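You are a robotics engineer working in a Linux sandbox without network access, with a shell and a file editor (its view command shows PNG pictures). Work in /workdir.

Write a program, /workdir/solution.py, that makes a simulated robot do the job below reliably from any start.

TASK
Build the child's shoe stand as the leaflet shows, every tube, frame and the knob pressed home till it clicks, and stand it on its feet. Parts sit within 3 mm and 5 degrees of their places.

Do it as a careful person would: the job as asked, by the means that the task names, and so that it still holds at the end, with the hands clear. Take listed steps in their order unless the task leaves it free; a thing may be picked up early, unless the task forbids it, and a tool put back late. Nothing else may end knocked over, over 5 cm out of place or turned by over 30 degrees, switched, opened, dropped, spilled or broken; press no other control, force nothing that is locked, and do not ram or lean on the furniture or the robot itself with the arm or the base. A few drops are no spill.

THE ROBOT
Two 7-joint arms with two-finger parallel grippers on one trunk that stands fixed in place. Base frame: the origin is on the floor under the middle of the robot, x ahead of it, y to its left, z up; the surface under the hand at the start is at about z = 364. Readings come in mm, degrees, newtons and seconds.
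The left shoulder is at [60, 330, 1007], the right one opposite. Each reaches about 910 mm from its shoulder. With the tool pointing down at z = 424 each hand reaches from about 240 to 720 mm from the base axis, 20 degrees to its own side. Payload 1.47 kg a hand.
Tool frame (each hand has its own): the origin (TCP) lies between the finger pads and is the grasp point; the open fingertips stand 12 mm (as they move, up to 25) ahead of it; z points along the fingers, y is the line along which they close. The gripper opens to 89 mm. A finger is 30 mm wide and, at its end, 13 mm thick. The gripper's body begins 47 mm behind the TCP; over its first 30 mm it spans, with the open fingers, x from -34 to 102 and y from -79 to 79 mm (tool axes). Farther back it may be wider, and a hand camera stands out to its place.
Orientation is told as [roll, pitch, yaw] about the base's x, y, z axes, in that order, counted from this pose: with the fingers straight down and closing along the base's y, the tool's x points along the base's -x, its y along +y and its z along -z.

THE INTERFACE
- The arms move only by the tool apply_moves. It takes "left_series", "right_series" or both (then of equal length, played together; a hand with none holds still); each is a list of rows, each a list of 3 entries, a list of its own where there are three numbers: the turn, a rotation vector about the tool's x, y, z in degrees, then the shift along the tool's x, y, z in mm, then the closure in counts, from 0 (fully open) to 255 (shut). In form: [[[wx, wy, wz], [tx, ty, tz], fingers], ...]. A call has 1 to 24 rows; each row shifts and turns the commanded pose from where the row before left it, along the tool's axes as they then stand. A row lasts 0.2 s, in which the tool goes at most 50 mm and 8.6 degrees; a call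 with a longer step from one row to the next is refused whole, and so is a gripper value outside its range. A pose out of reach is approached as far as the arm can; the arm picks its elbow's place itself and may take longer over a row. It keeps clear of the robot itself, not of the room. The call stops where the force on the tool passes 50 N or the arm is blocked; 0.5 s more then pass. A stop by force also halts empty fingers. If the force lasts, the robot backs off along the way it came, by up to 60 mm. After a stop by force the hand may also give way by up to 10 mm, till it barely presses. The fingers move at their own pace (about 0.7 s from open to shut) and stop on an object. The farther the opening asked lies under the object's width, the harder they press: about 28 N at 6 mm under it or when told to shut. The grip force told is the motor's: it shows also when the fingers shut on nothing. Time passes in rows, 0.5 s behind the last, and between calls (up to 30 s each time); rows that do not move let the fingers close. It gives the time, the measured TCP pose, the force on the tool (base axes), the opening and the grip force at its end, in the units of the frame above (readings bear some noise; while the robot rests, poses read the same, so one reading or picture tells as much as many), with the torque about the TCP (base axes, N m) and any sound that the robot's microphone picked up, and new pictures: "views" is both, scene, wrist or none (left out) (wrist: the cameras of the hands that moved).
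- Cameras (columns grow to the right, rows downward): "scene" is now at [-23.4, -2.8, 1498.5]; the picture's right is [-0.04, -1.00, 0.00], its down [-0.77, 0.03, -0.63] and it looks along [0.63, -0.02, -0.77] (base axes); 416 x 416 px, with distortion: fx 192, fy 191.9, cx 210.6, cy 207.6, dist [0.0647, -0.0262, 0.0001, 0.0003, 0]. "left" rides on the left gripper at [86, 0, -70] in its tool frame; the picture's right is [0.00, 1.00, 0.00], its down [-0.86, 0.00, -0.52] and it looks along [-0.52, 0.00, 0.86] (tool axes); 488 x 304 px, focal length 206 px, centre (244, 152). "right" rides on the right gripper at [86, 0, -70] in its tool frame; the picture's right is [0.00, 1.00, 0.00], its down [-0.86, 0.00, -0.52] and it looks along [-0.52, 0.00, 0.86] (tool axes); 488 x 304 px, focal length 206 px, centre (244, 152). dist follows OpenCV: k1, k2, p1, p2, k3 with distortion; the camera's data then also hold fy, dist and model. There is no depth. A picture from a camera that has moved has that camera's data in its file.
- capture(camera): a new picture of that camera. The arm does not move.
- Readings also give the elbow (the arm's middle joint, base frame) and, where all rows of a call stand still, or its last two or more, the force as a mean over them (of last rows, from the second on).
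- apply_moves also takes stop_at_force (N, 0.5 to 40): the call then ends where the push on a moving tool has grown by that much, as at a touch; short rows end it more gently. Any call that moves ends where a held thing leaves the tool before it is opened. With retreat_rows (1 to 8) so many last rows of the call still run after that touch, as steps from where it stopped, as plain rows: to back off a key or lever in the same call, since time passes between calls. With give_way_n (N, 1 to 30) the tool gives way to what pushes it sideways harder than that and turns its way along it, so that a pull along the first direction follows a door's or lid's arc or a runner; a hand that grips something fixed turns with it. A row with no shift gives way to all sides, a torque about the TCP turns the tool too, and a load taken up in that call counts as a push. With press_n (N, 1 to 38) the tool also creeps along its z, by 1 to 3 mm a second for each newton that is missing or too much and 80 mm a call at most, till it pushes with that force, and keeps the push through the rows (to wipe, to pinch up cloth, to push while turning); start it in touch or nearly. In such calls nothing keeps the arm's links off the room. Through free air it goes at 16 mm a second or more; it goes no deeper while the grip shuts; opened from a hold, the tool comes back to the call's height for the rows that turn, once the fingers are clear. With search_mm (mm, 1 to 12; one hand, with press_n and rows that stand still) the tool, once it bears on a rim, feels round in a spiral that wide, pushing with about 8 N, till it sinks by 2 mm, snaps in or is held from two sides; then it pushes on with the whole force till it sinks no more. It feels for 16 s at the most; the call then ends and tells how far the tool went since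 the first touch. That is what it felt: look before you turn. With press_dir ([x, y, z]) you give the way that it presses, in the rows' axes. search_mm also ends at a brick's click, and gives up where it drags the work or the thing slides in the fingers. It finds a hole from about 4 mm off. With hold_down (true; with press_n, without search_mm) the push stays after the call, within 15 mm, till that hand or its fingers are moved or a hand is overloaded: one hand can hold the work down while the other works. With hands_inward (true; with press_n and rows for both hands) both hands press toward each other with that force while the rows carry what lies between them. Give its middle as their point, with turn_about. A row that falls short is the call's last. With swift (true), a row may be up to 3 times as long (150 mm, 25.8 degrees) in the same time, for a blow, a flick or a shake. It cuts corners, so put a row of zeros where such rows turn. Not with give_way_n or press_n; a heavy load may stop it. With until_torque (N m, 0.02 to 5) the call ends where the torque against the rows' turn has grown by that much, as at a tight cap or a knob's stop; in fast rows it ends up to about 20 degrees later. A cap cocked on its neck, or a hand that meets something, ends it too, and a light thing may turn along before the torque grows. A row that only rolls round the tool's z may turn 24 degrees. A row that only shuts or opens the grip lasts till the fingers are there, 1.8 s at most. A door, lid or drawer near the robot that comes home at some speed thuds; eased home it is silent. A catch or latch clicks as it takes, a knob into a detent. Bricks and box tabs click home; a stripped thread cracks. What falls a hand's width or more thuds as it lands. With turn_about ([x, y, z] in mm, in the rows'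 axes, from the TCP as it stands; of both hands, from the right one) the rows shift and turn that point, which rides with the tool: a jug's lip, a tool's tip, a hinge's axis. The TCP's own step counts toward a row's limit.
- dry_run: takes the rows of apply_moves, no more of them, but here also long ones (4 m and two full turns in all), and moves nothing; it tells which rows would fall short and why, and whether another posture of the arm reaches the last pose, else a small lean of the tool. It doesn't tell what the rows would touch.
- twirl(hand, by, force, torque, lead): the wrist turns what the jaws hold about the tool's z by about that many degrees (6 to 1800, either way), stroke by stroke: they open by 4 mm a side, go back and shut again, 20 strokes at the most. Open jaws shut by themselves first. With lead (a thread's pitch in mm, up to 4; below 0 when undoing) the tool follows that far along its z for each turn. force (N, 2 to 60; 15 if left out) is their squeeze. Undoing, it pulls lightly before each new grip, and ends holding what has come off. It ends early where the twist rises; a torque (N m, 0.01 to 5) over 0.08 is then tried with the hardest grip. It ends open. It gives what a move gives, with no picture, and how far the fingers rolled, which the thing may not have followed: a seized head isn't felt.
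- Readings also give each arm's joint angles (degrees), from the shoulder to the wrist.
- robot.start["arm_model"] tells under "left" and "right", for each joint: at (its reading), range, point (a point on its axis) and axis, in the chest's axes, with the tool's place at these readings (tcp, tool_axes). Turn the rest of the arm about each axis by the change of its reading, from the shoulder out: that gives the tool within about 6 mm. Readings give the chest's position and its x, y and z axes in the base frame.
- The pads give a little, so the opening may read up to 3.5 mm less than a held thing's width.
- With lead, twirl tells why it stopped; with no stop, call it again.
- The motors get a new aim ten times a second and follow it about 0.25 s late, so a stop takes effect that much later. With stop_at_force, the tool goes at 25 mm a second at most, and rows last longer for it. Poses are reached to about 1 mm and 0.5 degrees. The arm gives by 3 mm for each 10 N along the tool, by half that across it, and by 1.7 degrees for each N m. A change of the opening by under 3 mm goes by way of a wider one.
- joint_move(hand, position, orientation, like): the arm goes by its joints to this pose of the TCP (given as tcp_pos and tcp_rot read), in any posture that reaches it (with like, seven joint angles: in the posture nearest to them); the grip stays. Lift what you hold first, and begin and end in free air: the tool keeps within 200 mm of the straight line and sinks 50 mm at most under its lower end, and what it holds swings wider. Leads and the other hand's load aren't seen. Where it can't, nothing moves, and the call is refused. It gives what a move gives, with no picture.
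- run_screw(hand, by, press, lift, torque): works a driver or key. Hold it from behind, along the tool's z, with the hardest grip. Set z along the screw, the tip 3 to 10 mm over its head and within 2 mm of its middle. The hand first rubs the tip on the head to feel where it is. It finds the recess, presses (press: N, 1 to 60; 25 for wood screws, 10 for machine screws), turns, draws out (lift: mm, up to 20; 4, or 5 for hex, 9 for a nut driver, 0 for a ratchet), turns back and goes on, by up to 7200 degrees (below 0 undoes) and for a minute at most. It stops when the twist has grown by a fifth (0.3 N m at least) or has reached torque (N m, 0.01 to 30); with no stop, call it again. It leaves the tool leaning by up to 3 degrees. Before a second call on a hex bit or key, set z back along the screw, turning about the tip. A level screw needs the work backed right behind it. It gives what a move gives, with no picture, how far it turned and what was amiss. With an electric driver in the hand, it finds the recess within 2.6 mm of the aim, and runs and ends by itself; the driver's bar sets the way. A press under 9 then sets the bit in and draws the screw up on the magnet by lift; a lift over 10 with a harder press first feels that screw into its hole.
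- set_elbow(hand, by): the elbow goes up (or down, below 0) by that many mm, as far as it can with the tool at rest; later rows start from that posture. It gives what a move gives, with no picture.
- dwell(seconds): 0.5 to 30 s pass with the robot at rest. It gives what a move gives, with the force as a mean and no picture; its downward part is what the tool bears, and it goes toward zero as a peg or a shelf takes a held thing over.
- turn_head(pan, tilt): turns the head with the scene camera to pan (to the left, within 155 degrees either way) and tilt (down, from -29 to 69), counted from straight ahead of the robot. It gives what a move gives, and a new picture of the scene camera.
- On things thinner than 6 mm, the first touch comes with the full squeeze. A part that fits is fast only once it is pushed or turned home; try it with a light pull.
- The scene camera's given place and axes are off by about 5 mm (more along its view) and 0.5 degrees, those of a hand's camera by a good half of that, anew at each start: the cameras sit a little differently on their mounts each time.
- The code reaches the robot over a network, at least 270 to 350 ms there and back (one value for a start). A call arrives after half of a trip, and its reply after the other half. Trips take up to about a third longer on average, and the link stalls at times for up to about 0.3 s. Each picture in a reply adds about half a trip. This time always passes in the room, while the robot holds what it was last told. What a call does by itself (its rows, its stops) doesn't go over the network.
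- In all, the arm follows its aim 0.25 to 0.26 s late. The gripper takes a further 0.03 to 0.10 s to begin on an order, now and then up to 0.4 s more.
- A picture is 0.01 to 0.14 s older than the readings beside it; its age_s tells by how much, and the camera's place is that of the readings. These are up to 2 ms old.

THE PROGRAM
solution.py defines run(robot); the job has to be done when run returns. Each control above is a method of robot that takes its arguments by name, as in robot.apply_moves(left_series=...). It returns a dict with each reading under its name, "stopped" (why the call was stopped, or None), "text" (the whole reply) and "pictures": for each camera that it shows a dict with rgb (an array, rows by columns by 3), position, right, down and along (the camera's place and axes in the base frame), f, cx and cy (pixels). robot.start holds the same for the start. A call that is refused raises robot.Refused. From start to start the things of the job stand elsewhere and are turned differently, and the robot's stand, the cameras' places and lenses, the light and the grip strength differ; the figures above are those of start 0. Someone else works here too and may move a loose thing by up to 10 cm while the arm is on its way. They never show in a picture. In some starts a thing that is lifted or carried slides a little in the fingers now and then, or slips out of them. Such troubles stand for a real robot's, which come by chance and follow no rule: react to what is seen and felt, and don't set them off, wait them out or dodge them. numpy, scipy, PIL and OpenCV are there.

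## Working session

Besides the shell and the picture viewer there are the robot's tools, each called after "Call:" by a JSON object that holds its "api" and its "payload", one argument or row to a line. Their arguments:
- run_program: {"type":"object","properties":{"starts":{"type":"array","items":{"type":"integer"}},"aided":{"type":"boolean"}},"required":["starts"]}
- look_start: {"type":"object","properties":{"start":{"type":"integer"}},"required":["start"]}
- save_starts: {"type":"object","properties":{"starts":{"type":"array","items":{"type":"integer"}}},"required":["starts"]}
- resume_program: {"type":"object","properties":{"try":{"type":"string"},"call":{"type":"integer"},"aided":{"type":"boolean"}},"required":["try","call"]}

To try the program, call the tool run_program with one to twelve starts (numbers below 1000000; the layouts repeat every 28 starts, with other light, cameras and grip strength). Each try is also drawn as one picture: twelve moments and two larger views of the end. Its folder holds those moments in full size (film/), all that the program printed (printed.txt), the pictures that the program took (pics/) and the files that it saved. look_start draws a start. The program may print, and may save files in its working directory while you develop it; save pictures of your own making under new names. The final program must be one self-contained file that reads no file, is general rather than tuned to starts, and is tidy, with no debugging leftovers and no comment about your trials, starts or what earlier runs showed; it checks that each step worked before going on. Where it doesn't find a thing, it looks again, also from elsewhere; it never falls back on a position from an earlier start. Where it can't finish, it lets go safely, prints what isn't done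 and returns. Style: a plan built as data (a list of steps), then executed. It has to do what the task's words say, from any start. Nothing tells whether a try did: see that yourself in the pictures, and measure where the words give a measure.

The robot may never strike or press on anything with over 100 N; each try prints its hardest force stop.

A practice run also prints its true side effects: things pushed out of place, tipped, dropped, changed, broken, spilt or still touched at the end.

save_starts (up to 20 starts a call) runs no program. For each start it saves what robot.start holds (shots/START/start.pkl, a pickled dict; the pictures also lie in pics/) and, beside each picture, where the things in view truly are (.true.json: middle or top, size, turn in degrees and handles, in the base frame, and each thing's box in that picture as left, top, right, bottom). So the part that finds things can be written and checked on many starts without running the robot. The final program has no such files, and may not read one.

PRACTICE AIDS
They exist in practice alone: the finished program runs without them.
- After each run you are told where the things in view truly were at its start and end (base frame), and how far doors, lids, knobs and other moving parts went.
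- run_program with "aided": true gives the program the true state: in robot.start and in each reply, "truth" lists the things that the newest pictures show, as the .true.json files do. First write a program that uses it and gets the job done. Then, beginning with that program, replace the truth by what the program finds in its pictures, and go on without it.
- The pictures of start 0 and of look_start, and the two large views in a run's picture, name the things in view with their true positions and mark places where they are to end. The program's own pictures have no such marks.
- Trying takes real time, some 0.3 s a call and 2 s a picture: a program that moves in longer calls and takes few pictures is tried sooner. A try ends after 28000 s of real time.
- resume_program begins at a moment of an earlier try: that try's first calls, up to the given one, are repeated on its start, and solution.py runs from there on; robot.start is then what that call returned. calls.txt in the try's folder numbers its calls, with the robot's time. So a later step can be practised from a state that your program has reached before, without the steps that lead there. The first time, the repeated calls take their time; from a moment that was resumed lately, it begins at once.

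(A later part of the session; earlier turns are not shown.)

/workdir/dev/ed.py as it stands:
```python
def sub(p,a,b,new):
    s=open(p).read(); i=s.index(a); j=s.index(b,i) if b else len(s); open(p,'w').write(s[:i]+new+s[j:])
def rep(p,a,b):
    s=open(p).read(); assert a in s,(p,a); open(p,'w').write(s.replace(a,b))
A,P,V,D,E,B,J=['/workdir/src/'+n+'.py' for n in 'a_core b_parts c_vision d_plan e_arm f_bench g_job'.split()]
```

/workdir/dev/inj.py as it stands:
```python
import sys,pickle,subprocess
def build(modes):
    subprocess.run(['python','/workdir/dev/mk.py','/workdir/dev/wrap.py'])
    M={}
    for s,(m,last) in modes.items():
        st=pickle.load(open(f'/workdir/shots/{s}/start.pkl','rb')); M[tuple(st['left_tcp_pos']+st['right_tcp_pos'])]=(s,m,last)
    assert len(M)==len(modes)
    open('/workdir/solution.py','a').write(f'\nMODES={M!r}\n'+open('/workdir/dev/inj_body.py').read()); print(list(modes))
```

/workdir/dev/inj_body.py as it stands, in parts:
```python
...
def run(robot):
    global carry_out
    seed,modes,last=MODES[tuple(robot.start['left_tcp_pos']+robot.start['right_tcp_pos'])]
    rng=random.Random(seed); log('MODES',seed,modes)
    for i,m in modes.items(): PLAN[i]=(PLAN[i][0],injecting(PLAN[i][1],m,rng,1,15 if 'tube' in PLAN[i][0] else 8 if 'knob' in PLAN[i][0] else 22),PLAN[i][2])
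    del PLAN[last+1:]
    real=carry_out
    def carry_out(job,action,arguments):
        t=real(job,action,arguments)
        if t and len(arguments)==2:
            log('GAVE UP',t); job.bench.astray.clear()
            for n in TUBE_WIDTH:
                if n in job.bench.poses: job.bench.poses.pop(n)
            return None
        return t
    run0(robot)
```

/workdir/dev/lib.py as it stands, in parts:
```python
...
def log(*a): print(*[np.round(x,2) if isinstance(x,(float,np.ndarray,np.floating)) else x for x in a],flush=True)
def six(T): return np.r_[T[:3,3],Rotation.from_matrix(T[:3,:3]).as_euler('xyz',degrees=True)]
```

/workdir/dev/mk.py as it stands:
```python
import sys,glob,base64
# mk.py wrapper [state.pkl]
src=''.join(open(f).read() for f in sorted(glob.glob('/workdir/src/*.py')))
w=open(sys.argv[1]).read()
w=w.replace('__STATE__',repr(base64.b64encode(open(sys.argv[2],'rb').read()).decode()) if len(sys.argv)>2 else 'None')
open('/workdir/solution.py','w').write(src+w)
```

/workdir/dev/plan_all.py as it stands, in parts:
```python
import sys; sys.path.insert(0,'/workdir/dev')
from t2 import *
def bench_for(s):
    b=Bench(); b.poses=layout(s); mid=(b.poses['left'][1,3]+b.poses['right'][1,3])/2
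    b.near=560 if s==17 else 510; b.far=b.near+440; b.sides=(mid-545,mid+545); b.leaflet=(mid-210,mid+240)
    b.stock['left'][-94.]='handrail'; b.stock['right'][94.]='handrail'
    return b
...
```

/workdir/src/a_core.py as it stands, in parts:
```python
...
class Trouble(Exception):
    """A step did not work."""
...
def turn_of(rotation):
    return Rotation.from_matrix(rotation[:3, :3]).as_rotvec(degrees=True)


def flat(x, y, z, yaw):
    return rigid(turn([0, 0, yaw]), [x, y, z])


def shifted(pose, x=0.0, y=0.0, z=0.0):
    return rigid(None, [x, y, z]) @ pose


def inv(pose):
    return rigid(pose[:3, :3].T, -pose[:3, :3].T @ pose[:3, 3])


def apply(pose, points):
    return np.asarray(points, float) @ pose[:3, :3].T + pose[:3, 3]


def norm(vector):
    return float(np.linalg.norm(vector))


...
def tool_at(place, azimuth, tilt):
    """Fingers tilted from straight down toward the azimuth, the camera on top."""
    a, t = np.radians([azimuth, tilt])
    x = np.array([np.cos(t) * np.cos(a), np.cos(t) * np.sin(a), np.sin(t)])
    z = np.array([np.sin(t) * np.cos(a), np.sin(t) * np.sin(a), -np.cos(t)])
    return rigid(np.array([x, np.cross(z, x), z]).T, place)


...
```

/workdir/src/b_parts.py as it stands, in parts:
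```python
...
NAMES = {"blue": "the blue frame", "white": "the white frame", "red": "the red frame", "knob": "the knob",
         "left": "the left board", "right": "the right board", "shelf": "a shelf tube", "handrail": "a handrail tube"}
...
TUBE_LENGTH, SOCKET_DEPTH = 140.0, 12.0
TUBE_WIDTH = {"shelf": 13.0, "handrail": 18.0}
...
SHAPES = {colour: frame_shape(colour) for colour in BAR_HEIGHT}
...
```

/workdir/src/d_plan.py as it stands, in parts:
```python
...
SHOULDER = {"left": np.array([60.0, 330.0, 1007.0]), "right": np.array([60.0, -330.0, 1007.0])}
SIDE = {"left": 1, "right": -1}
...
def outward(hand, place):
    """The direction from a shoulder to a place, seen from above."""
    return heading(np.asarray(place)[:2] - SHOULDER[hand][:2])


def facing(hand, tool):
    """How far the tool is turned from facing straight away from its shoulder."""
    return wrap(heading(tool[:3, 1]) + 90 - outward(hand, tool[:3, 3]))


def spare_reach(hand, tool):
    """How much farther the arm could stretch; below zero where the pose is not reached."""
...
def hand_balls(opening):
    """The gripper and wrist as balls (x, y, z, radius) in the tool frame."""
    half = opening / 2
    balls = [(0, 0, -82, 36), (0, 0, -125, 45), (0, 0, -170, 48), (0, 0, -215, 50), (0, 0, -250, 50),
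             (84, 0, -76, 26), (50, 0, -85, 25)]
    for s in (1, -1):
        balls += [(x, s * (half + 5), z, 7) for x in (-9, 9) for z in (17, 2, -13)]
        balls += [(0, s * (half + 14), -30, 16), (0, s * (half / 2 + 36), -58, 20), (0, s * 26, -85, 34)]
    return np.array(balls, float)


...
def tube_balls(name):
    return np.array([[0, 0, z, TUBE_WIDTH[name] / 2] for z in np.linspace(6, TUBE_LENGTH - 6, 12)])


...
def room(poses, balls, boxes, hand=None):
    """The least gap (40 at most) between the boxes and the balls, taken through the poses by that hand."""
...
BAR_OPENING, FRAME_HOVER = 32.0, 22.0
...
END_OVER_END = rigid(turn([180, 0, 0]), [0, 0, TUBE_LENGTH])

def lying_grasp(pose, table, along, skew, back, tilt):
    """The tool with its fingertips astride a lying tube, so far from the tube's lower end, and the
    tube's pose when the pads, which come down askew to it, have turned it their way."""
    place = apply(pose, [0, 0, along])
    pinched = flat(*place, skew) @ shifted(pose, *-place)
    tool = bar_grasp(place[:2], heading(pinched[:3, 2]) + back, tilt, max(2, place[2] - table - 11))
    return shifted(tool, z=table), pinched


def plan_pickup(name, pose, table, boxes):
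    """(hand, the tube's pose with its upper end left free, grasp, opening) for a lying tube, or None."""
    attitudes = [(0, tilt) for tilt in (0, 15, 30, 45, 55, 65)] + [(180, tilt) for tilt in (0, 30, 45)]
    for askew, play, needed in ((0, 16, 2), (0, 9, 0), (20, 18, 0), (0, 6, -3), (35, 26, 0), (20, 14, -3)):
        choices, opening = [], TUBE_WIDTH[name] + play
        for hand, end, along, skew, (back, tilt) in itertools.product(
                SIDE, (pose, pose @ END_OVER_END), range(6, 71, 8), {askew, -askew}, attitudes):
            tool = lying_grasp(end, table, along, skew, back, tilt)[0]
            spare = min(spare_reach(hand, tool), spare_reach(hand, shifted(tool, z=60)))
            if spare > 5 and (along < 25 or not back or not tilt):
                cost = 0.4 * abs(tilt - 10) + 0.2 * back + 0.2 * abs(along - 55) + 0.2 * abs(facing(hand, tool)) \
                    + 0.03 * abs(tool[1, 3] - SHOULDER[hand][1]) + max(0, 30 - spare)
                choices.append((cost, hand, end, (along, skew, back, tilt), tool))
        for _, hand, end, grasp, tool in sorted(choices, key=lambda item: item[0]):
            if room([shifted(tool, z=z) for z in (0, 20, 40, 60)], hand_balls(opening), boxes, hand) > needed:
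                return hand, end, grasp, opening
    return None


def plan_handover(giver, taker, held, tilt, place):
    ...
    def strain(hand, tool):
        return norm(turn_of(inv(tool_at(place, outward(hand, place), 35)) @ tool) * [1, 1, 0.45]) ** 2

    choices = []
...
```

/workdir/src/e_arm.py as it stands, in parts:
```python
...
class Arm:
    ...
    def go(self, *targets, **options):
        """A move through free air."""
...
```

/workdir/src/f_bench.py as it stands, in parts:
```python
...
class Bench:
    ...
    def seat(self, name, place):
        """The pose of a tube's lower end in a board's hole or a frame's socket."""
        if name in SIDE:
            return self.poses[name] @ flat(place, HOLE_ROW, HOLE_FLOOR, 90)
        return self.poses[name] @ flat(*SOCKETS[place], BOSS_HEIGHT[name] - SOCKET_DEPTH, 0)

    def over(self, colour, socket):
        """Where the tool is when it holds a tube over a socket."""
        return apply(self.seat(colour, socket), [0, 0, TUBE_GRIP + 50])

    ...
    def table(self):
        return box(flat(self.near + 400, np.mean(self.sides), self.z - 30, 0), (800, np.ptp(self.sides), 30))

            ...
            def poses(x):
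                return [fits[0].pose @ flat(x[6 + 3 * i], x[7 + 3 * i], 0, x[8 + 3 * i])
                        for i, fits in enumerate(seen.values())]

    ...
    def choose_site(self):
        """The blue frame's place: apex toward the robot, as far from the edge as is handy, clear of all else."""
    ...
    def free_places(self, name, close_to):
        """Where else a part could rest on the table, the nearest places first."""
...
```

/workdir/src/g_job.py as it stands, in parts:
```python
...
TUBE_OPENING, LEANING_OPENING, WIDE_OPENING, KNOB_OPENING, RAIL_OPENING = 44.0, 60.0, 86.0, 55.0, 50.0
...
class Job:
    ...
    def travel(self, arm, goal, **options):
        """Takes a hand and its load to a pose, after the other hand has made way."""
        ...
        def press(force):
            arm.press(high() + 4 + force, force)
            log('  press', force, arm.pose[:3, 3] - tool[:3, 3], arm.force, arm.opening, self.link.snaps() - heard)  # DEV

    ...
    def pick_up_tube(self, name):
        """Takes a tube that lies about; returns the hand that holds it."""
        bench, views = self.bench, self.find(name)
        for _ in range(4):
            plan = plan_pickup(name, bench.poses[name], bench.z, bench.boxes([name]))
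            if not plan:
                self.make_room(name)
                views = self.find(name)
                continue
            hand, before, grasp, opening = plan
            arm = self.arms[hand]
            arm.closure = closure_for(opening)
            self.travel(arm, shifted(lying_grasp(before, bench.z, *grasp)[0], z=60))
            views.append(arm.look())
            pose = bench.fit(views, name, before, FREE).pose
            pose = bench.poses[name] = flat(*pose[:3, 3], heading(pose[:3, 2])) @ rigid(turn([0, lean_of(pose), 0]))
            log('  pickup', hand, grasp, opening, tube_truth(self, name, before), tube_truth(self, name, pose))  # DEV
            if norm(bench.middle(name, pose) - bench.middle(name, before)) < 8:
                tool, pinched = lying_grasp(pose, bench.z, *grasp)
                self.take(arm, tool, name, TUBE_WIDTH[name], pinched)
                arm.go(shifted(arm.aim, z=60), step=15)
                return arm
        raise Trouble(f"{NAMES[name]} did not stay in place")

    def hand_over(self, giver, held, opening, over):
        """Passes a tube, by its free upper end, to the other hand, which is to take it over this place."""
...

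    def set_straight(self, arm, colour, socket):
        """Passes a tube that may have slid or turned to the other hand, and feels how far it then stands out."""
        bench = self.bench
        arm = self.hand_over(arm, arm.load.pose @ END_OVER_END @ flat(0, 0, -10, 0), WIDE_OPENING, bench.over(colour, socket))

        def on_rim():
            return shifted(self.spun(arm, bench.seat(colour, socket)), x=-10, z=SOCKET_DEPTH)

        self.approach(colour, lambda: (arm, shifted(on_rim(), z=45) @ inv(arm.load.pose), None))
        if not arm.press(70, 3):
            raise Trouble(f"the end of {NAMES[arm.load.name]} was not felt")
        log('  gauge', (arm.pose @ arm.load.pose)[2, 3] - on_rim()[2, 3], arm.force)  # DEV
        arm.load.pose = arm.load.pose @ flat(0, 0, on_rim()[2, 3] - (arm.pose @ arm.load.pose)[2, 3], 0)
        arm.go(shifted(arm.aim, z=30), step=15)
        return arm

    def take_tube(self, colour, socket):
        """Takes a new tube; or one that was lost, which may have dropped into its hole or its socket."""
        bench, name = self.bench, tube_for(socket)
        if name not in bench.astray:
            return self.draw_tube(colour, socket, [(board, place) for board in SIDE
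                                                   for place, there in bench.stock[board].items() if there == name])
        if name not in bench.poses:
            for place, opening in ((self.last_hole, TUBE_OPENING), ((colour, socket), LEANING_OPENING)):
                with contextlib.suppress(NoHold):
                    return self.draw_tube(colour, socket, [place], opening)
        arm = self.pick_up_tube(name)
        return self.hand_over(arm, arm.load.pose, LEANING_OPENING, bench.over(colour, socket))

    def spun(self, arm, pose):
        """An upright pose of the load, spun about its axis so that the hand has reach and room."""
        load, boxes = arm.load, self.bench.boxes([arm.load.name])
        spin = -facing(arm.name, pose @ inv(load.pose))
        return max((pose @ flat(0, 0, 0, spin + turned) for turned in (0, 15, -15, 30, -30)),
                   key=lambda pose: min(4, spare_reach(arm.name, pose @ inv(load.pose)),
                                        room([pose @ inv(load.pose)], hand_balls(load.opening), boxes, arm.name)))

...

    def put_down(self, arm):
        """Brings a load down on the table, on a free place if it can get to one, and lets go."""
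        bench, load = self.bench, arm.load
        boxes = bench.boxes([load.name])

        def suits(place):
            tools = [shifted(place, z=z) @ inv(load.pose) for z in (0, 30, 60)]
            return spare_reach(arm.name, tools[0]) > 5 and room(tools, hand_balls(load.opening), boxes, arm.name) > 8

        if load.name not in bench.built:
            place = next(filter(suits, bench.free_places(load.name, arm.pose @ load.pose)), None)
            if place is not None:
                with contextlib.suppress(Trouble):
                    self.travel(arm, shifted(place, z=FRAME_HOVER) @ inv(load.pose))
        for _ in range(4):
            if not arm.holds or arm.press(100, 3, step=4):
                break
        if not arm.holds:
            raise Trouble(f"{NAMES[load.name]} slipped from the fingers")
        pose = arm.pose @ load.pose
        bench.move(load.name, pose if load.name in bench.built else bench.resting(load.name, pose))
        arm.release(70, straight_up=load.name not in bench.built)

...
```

```bash
cd /workdir && cat > /tmp/e1.py <<'EOF'
import sys; sys.path.insert(0,'/workdir/dev')
from ed import *
rep(D,'''             (84, 0, -76, 26), (50, 0, -85, 25)]''','''             (88, 0, -79, 24), (55, 0, -104, 17)]''')
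rep(D,'''(0, s * 26, -85, 34)]
''','''(0, s * 26, -85, 34)]
        balls += [(0, s * 72, -64, 12), (0, s * 72, -50, 8), (-45, s * 7, -90, 15), (-45, s * 7, -108, 15)]
''')
rep(D,'''def lying_grasp(pose, table, along, skew, back, tilt):''','''def lying_grasp(pose, table, along, skew, back, tilt, depth):''')
rep(D,'''max(2, place[2] - table - 11))''','''max(2, place[2] - table - depth))''')
sub(D,'''    attitudes = [(0, tilt) for tilt in (0, 15''','''        for _, hand, end, grasp, tool in sorted(''','''    attitudes = [(0, tilt) for tilt in (0, 15, 30, 45, 55, 65)] + [(180, tilt) for tilt in (0, 30, 45)]
    depths = (11, TUBE_WIDTH[name] / 2 - 3) if apply(pose, [0, 0, TUBE_LENGTH / 2])[2] > table + 15 else (11,)
    for askew, play, needed in ((0, 16, 2), (0, 9, 0), (20, 18, 0), (0, 6, -3), (35, 26, 0), (20, 14, -3)):
        choices, opening = [], TUBE_WIDTH[name] + play
        for hand, end, along, skew, (back, tilt), depth in itertools.product(
                SIDE, (pose, pose @ END_OVER_END), range(6, 71, 8), {askew, -askew}, attitudes, depths):
            tool = lying_grasp(end, table, along, skew, back, tilt, depth)[0]
            spare = min(spare_reach(hand, tool), spare_reach(hand, shifted(tool, z=60)))
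            if spare > 5 and (along < 25 or not back or not tilt):
                cost = 0.4 * abs(tilt - 10) + 0.2 * back + 0.2 * abs(along - 55) + 0.2 * abs(facing(hand, tool)) \\
                    + 0.03 * abs(tool[1, 3] - SHOULDER[hand][1]) + max(0, 30 - spare) - depth
                choices.append((cost, hand, end, (along, skew, back, tilt, depth), tool))
''')
rep(D,'''        return norm(turn_of(inv(tool_at(place, outward(hand, place), 35)) @ tool) * [1, 1, 0.45]) ** 2
''','''        turned = turn_of(inv(tool_at(place, outward(hand, place), 35)) @ tool)
        return norm(turned * [1, 1, 0.45]) ** 2 + 200 * max(0, 40 - spare_reach(hand, tool @ flat(0, 0, -35, 0)))
''')
sub(J,'''    def set_straight(''','''    def take_tube(''','''    def set_straight(self, arm, colour, socket):
        """Passes a tube that may have slid or turned to the other hand, and feels on the table how far it stands out."""
        bench = self.bench
        arm = self.hand_over(arm, arm.load.pose @ END_OVER_END @ flat(0, 0, -10, 0), WIDE_OPENING, bench.over(colour, socket))
        load = arm.load
        place = self.free_place(arm, self.spun(arm, flat(bench.near + 120, arm.side * 300, bench.z, 0)))
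        if place is not None:
            self.travel(arm, shifted(place, z=45) @ inv(load.pose))
            if not arm.press(75, 3):
                raise Trouble(f"the end of {NAMES[load.name]} was not felt")
            log('  gauge', (arm.pose @ load.pose)[2, 3] - bench.z, arm.force, six(place))  # DEV
            load.pose = load.pose @ flat(0, 0, bench.z - (arm.pose @ load.pose)[2, 3], 0)
            arm.go(shifted(arm.aim, z=30), step=15)
        return arm

''')
sub(J,'''    def put_down(''','''        for _ in range(4):
            if not arm.holds or''','''    def free_place(self, arm, close_to):
        """The nearest free place on the table where the hand could set its load down, or None."""
        load, boxes = arm.load, self.bench.boxes([arm.load.name])
        for place in self.bench.free_places(load.name, close_to):
            tools = [shifted(place, z=z) @ inv(load.pose) for z in (0, 30, 60)]
            if spare_reach(arm.name, tools[0]) > 5 and room(tools, hand_balls(load.opening), boxes, arm.name) > 8 \\
                    and room(tools, hand_balls(load.opening), [self.bench.table()], arm.name) > -8:
                return place
        return None

    def put_down(self, arm):
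        """Brings a load down on the table, on a free place if it can get to one, and lets go."""
        bench, load = self.bench, arm.load
        place = None if load.name in bench.built else self.free_place(arm, arm.pose @ load.pose)
        if place is not None:
            with contextlib.suppress(Trouble):
                self.travel(arm, shifted(place, z=FRAME_HOVER) @ inv(load.pose))
''')
EOF
python /tmp/e1.py; cat dev/t2.py | head -30; cat dev/t9.py | head; (time python dev/plan_all.py) > /tmp/plan_new.txt 2>&1; cat /tmp/plan_new.txt | cut -c1-190
```

```text
from lib import *
def layout(s):
    T=truth0(s); P={}
    for n in ('blue','white','red'):
        t=[t for t in T if n in t['name']][0]; P[n]=flat(*t['centre'][:2],740,t['yaw'])
    k=[t for t in T if 'knob' in t['name']][0]; P['knob']=flat(*k['centre'][:2],767,0)
    for t in T:
        if 'handrail' in t['name']:
            left=t['centre'][1]>0; P['left' if left else 'right']=flat(*t['centre'][:2],740,t['yaw'])@flat(94 if left else -94,-30,0,0)
    return P
def tubes(B): return [box(B@flat(u,30,5,0),(16,16,140)) for u in (-94,-47,0,47,94)]
def desc(g,way): return f"bar {np.round(g[:2,3])} az {heading(g[:3,1])+90:.0f} tilt {np.degrees(np.arccos(-g[2,2])):.0f} n{len(way)}"
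if __name__=='__main__':
  rng=np.random.default_rng(0)
  for s in range(28):
    P=layout(s); edge=560 if s==17 else 510; t0=time.time()
    boards=[box(P[h],(240,120,27)) for h in ('left','right')]+[box(P['knob'],(28,28,30))]
    fr={n:frame_boxes(n,P[n]) for n in ('white','red')}
    B=boards+tubes(P['left'])+tubes(P['right'])+fr['white']+fr['red']
    site=choose_site(edge,(P['left'][1,3]+P['right'][1,3])/2,B)
    out=f'{s} {np.round(xyw(site))}'
    st=frame_boxes('blue',site)+[box(site@flat(*q,8,0),(16,16,140)) for q in SOCKETS]
    st2=st+frame_boxes('white',shifted(site,z=136))+[box(site@flat(*q,154,0),(16,16,140)) for q in SOCKETS]
    for n,Bx in (('blue',B),('white',boards+tubes(P['right'])+fr['red']+st),('red',boards+st2)):
        r=next(plan_carry(n,P[n],shifted(site,z=LEVEL[n]),Bx,hover_by=26),None)
        if n!='blue': out+=f" | {round(yaw_of(P[n]))} {r and (r[0][0]+' '+desc(r[1],r[2])+' sp'+str(round(min(spare_reach(r[0],w@r[1]) for w in r[2]))))}"
    print(out,round(time.time()-t0,1),flush=True)
import sys,pickle,glob,time
exec(''.join(l for f in sorted(glob.glob('/workdir/src/*.py')) for l in open(f) if not l.rstrip().endswith('# DEV')))
np.set_printoptions(suppress=True,linewidth=200)
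def load(c):
    b=Bench(); b.__dict__.update(c['bench']); vs=[]
    for d in c['views']:
        v=View.__new__(View); v.__dict__.update(d); v.rgb=v.rgb.astype('float32'); v.maps={}; e=Eye(); e.__dict__.update(d['eye']); v.eye=e; vs.append(v)
    return b,vs
def cases(pat='*'):
    for f in sorted(glob.glob(f'/workdir/cases/{pat}.pkl')):
0 [ 695    0 -180] |l(35,-0)t20  ll35 ll25 ll25 ll25 ll25 |l(35,-1)t25  lr40 rr35 rr25 rr25 rr25 |r(-11,-78)t40 x695  5
1 [ 665  -19 -180] |l(35,-0)t20  ll30 ll25 ll25 ll25 ll25 |l(35,-0)t20  rr35 rr30 rr25 rr25 rr25 |r(35,1)t25 x665  5
2 [ 675  -52 -180] |r(35,-0)t20  ll40 ll25 ll25 ll25 ll25 |l(35,-4)t40  rr35 rr30 rr25 rr25 rr25 |r(-14,-78)t25 x675  6
3 [ 695    4 -180] |r(35,-1)t25 VIA[660.  -1.  -3.] ll35 ll25 ll25 ll25 ll25 |l(35,-0)t20  rr45 rr35 rr25 rr25 rr25 |r(-8,-78)t45 x695  7
4 [ 675  -46 -180] |l(35,-1)t25  ll40 ll25 ll25 ll25 ll25 |l(35,-1)t30  rr35 rr30 rr25 rr25 rr25 |r(-14,-78)t25 x675  5
5 [ 675  -50 -180] |l(35,-0)t20  ll40 ll25 ll25 ll25 ll25 |l(35,-1)t30  rr35 rr30 rr25 rr25 rr25 |r(35,1)t25 x675  4
6 [ 695    1 -180] |l(35,-0)t20  ll35 ll25 ll25 ll25 ll25 |l(35,-1)t25  rr45 rr35 rr25 rr25 rr25 |r(-11,-78)t40 x695  5
7 [ 695   -1 -180] |l(35,-0)t20  ll35 ll25 ll25 ll25 ll25 |l(-14,78)t30  rr45 rr35 rr25 rr25 rr25 |r(-11,-78)t40 x695  5
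8 [ 645  -23 -172] |r(35,0)t20  ll25 ll25 ll25 ll25 ll25 |l(-14,78)t30  rr30 rr25 rr25 rr25 rr25 |r(-14,-78)t25 x565  5
9 [ 665  -73 -180] |r(35,-0)t20  ll40 ll25 ll25 ll25 ll25 |l(35,-2)t35  rr30 rr25 rr25 rr25 rr25 |r(35,-1)t30 x840VIA[ 840. -338.  -88.]  5
10 [ 695    7 -180] |l(35,-0)t20  ll35 ll25 ll25 ll25 ll25 |l(-14,78)t25  rr45 rr35 rr25 rr25 rr25 |r(35,-2)t35 x808VIA[ 840. -238. -150.]  6
11 [ 695   -6 -180] |l(35,-0)t20  ll35 ll25 ll25 ll25 ll25 |l(35,-0)t20  lr35 rr35 rr25 rr25 rr25 |r(-11,-78)t40 x695  5
12 [ 695    3 -180] |l(35,-0)t20  ll35 ll25 ll25 ll25 ll25 |l(35,-1)t30  rr45 rr35 rr25 rr25 rr25 |r(-8,-78)t45 x695  4
13 [ 695    3 -180] |l(35,-0)t20  ll35 ll25 ll25 ll25 ll25 |l(35,-1)t25  rr45 rr35 rr25 rr25 rr25 |r(-11,-78)t40 x695  5
14 [ 695    1 -180] |l(35,-0)t20  ll35 ll25 ll25 ll25 ll25 |l(35,1)t30 VIA[840. 276.  89.] rr45 rr35 rr25 rr25 rr25 |r(35,4)t40 x695  5
15 [ 695    8 -180] |l(35,-0)t20  ll35 ll25 ll25 ll25 ll25 |l(35,-2)t35  rr45 rr35 rr25 rr25 rr25 |r(35,-1)t25 x810VIA[ 810. -277.  -85.]  5
16 [ 695    2 -180] |l(35,-0)t20  ll35 ll25 ll25 ll25 ll25 |l(35,-0)t20  rr45 rr35 rr25 rr25 rr25 |r(35,4)t40 x695  5
17 [ 695  100 -180] |l(35,-0)t20  ll25 ll25 ll25 ll25 ll25 |l(35,-4)t40  lr30 rr45 rr35 rr25 rr25 |r(35,-9)t50 x852VIA[ 890. -175. -124.]  12
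18 [ 695   -1 -180] |l(35,-0)t20  ll35 ll25 ll25 ll25 ll25 |l(35,-0)t20  rr45 rr35 rr25 rr25 rr25 |r(-14,78)t30 x695  5
19 [ 695    1 -180] |l(35,-0)t20  ll35 ll25 ll25 ll25 ll25 |l(35,-0)t20  rr45 rr35 rr25 rr25 rr25 |r(35,-0)t20 x810VIA[ 810. -324. -109.]  5
20 [ 655  100 -180] |l(35,-0)t20  ll25 ll25 ll25 ll25 ll25 |l(35,-0)t20  lr25 rr40 rr30 rr25 rr25 |r(89,41)t35 x808VIA[ 840. -145. -149.]  5
21 [ 695    8 -180] |l(35,-0)t20  ll35 ll25 ll25 ll25 ll25 |l(35,-0)t20  rr45 rr35 rr25 rr25 rr25 |r(35,-1)t25 x810VIA[ 810. -237.  -87.]  5
22 [ 695   -2 -180] |l(35,-0)t20  ll35 ll25 ll25 ll25 ll25 |l(-14,78)t30  rr45 rr35 rr25 rr25 rr25 |r(35,4)t40 x695  5
23 [ 665  -73 -180] |r(35,-0)t20  ll40 ll25 ll25 ll25 ll25 |l(35,1)t25 VIA[810. 262.  83.] rr30 rr25 rr25 rr25 rr25 |r(90,39)t40 x665  5
24 [ 675   52 -180] |l(35,-0)t20  ll25 ll25 ll25 ll25 ll25 |l(35,0)t15  lr30 rr35 rr25 rr25 rr25 |r(35,-4)t40 x833VIA[ 840. -193. -145.]  5
25 [ 695    6 -180] |l(35,-0)t20  ll35 ll25 ll25 ll25 ll25 |l(-14,78)t30  rr45 rr35 rr25 rr25 rr25 |r(35,4)t40 x695  4
26 [ 675  -46 -180] |r(35,-0)t20  ll40 ll25 ll25 ll25 ll25 |l(35,-4)t40  rr35 rr30 rr25 rr25 rr25 |r(-14,-78)t30 x675  5
27 [ 675  -50 -180] |r(35,-0)t20  ll40 ll25 ll25 ll25 ll25 |l(35,-2)t35  rr35 rr30 rr25 rr25 rr25 |r(35,-1)t30 x840VIA[ 840. -295.  -88.]  5

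real	2m26.800s
user	2m19.665s
sys	0m0.235s
```

```bash
cd /workdir && head -8 dev/lib.py; mkdir -p /tmp/old && cp dev/plan_all.py dev/t2.py dev/lib.py /tmp/old/ && sed -i 's#/workdir/src#/workdir/bak/src_026#g; s#/workdir/dev#/tmp/old#g' /tmp/old/*.py && (cd /tmp/old && python plan_all.py > /tmp/plan_old.txt 2>&1 &) 
cat > dev/lying2.py <<'EOF'
import sys; sys.path.insert(0,'/workdir/dev')
from plan_all import *
def stage(s,nwhite):
    b=bench_for(s); site=b.choose_site(); b.poses['blue']=site; b.built=['blue','white']; b.poses['white']=shifted(site,z=136)
    b.filled['blue']=set(range(5)); b.filled['white']=set((1,0,3,2,4)[:nwhite]); b.stock['left']={}
    for h in sorted(b.stock['right'],key=lambda h:-b.seat('right',h)[1,3])[:nwhite+1]: b.stock['right'].pop(h)
    return b
def samples(n,seed=0):
    rng=np.random.default_rng(seed); B={}
    while n:
        s=int(rng.choice([0,2,3,5,6,7,10,11,12,13,16,22])); k=int(rng.integers(5)); b=B.setdefault((s,k),None) or stage(s,k); B[s,k]=b
        c=b.poses['blue'][:2,3]; m=c+[rng.normal(10,80),-rng.uniform(60,260)]
        for z in (740,767):
            p=flat(*m,z,rng.uniform(-180,180))@SHAPES['shelf'].lying
            on=(abs(apply(inv(b.poses['right']),[*m,740])[:2])<[118,58]).all()
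            if (z>750)==on and m[0]>520 and room([p],tube_balls('shelf'),b.boxes())>-0.5:
                n-=1; yield b,p,c; break
if __name__=='__main__':
    ok=0;N=int(sys.argv[1])
    for b,p,c in samples(N):
        t0=time.time(); r=plan_pickup('shelf',p,b.z,b.boxes(['shelf'])); r2=r or plan_pickup('shelf',p,b.z,b.boxes(['shelf','red']))
        ok+=bool(r2)
        if not r or r[2][1]: print(np.round(apply(p,[[0,0,0],[0,0,140]])-[*c,740]).astype(int).tolist(),'' if r else 'nored',r2 and (r2[0],r2[2],r2[3]),'%.1fs'%(time.time()-t0),flush=True)
    print(ok,N)
EOF
timeout 550 python dev/lying2.py 80; diff <(sed 's/ *[0-9]*$//' /tmp/plan_old.txt) <(sed 's/ *[0-9]*$//' /tmp/plan_new.txt | head -28) | cut -c1-170
```

```text
import glob,pickle,json,sys,time
exec(''.join(open(f).read() for f in sorted(glob.glob('/workdir/src/*.py'))))
np.set_printoptions(precision=2,suppress=True,linewidth=200)
def truth0(s):
    th={}
    for c in ('scene','left','right'):
        for t in json.load(open(f'/workdir/shots/{s}/pics/000_{c}.true.json'))['things']: th[(t['name'],tuple(t['centre']))]=t
    return list(th.values())
[[191, -116, 6], [99, -10, 6]] nored None 5.0s
[[5, -99, 6], [131, -159, 6]] nored None 10.1s
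[[255, -191, 6], [135, -118, 6]]  ('right', (54, 20, 0, 30, 11), 27.0) 2.5s
[[27, -147, 6], [166, -168, 6]]  ('right', (70, 20, 0, 45, 11), 31.0) 1.6s
[[31, -173, 34], [-14, -305, 34]]  ('right', (38, 20, 0, 15, 3.5), 31.0) 4.6s
[[-93, -165, 6], [35, -108, 6]]  ('right', (22, 20, 180, 45, 11), 31.0) 2.9s
[[8, -139, 6], [148, -140, 6]]  ('right', (54, 20, 0, 55, 11), 31.0) 1.6s
[[137, -157, 6], [-3, -150, 6]]  ('right', (54, 20, 0, 45, 11), 31.0) 1.5s
[[15, -88, 6], [131, -166, 6]] nored None 8.5s
[[-94, -89, 6], [33, -149, 6]]  ('right', (54, 20, 0, 65, 11), 31.0) 2.1s
77 80
1c1
< 0 [ 695    0 -180] |l(35,-0)t20  ll35 ll25 ll25 ll25 ll25 |l(35,-1)t25  rr45 rr35 rr25 rr25 rr25 |r(-11,-78)t40 x695
---
> 0 [ 695    0 -180] |l(35,-0)t20  ll35 ll25 ll25 ll25 ll25 |l(35,-1)t25  lr40 rr35 rr25 rr25 rr25 |r(-11,-78)t40 x695
12c12
< 11 [ 695   -6 -180] |l(35,-0)t20  ll35 ll25 ll25 ll25 ll25 |l(35,-0)t20  rr45 rr35 rr25 rr25 rr25 |r(-11,-78)t40 x695
---
> 11 [ 695   -6 -180] |l(35,-0)t20  ll35 ll25 ll25 ll25 ll25 |l(35,-0)t20  lr35 rr35 rr25 rr25 rr25 |r(-11,-78)t40 x695
18c18
< 17 [ 695  100 -180] |l(35,-0)t20  ll25 ll25 ll25 ll25 ll25 |l(35,-4)t40  lr30 rr45 rr35 rr25 rr25 |r(35,-11)t55 x852VIA[ 890. -175. -124.]
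---
> 17 [ 695  100 -180] |l(35,-0)t20  ll25 ll25 ll25 ll25 ll25 |l(35,-4)t40  lr30 rr45 rr35 rr25 rr25 |r(35,-9)t50 x852VIA[ 890. -175. -124.]
25c25
< 24 [ 675   52 -180] |l(35,-0)t20  ll25 ll25 ll25 ll25 ll25 |l(35,0)t15  rr50 rr35 rr25 rr25 rr25 |r(35,-4)t40 x833VIA[ 840. -193. -145.]
---
> 24 [ 675   52 -180] |l(35,-0)t20  ll25 ll25 ll25 ll25 ll25 |l(35,0)t15  lr30 rr35 rr25 rr25 rr25 |r(35,-4)t40 x833VIA[ 840. -193. -145.]
```

```bash
cd /workdir && cp -r src bak/src_030 && sed -i "s/MODES\[tuple(robot.start\['left_tcp_pos'\]+robot.start\['right_tcp_pos'\])\]/MODES.get(tuple(robot.start['left_tcp_pos']+robot.start['right_tcp_pos']),(0,{},15))/; s/if t and len(arguments)==2:/if t and modes and len(arguments)==2:/" dev/inj_body.py && python - <<'EOF'
import sys; sys.path.insert(0,'/workdir/dev')
from inj import *
build({
 4:({2:('p',5,0),4:('p',9,6),6:('p',7,0)},6),
 5:({9:('p',-8,0),10:('p',12,0),12:('p',10,3)},12),
 17:({3:('p',-8,0),8:('p',12,0),11:('p',-10,3)},11),
})
EOF
```

```text
[4, 5, 17]
```

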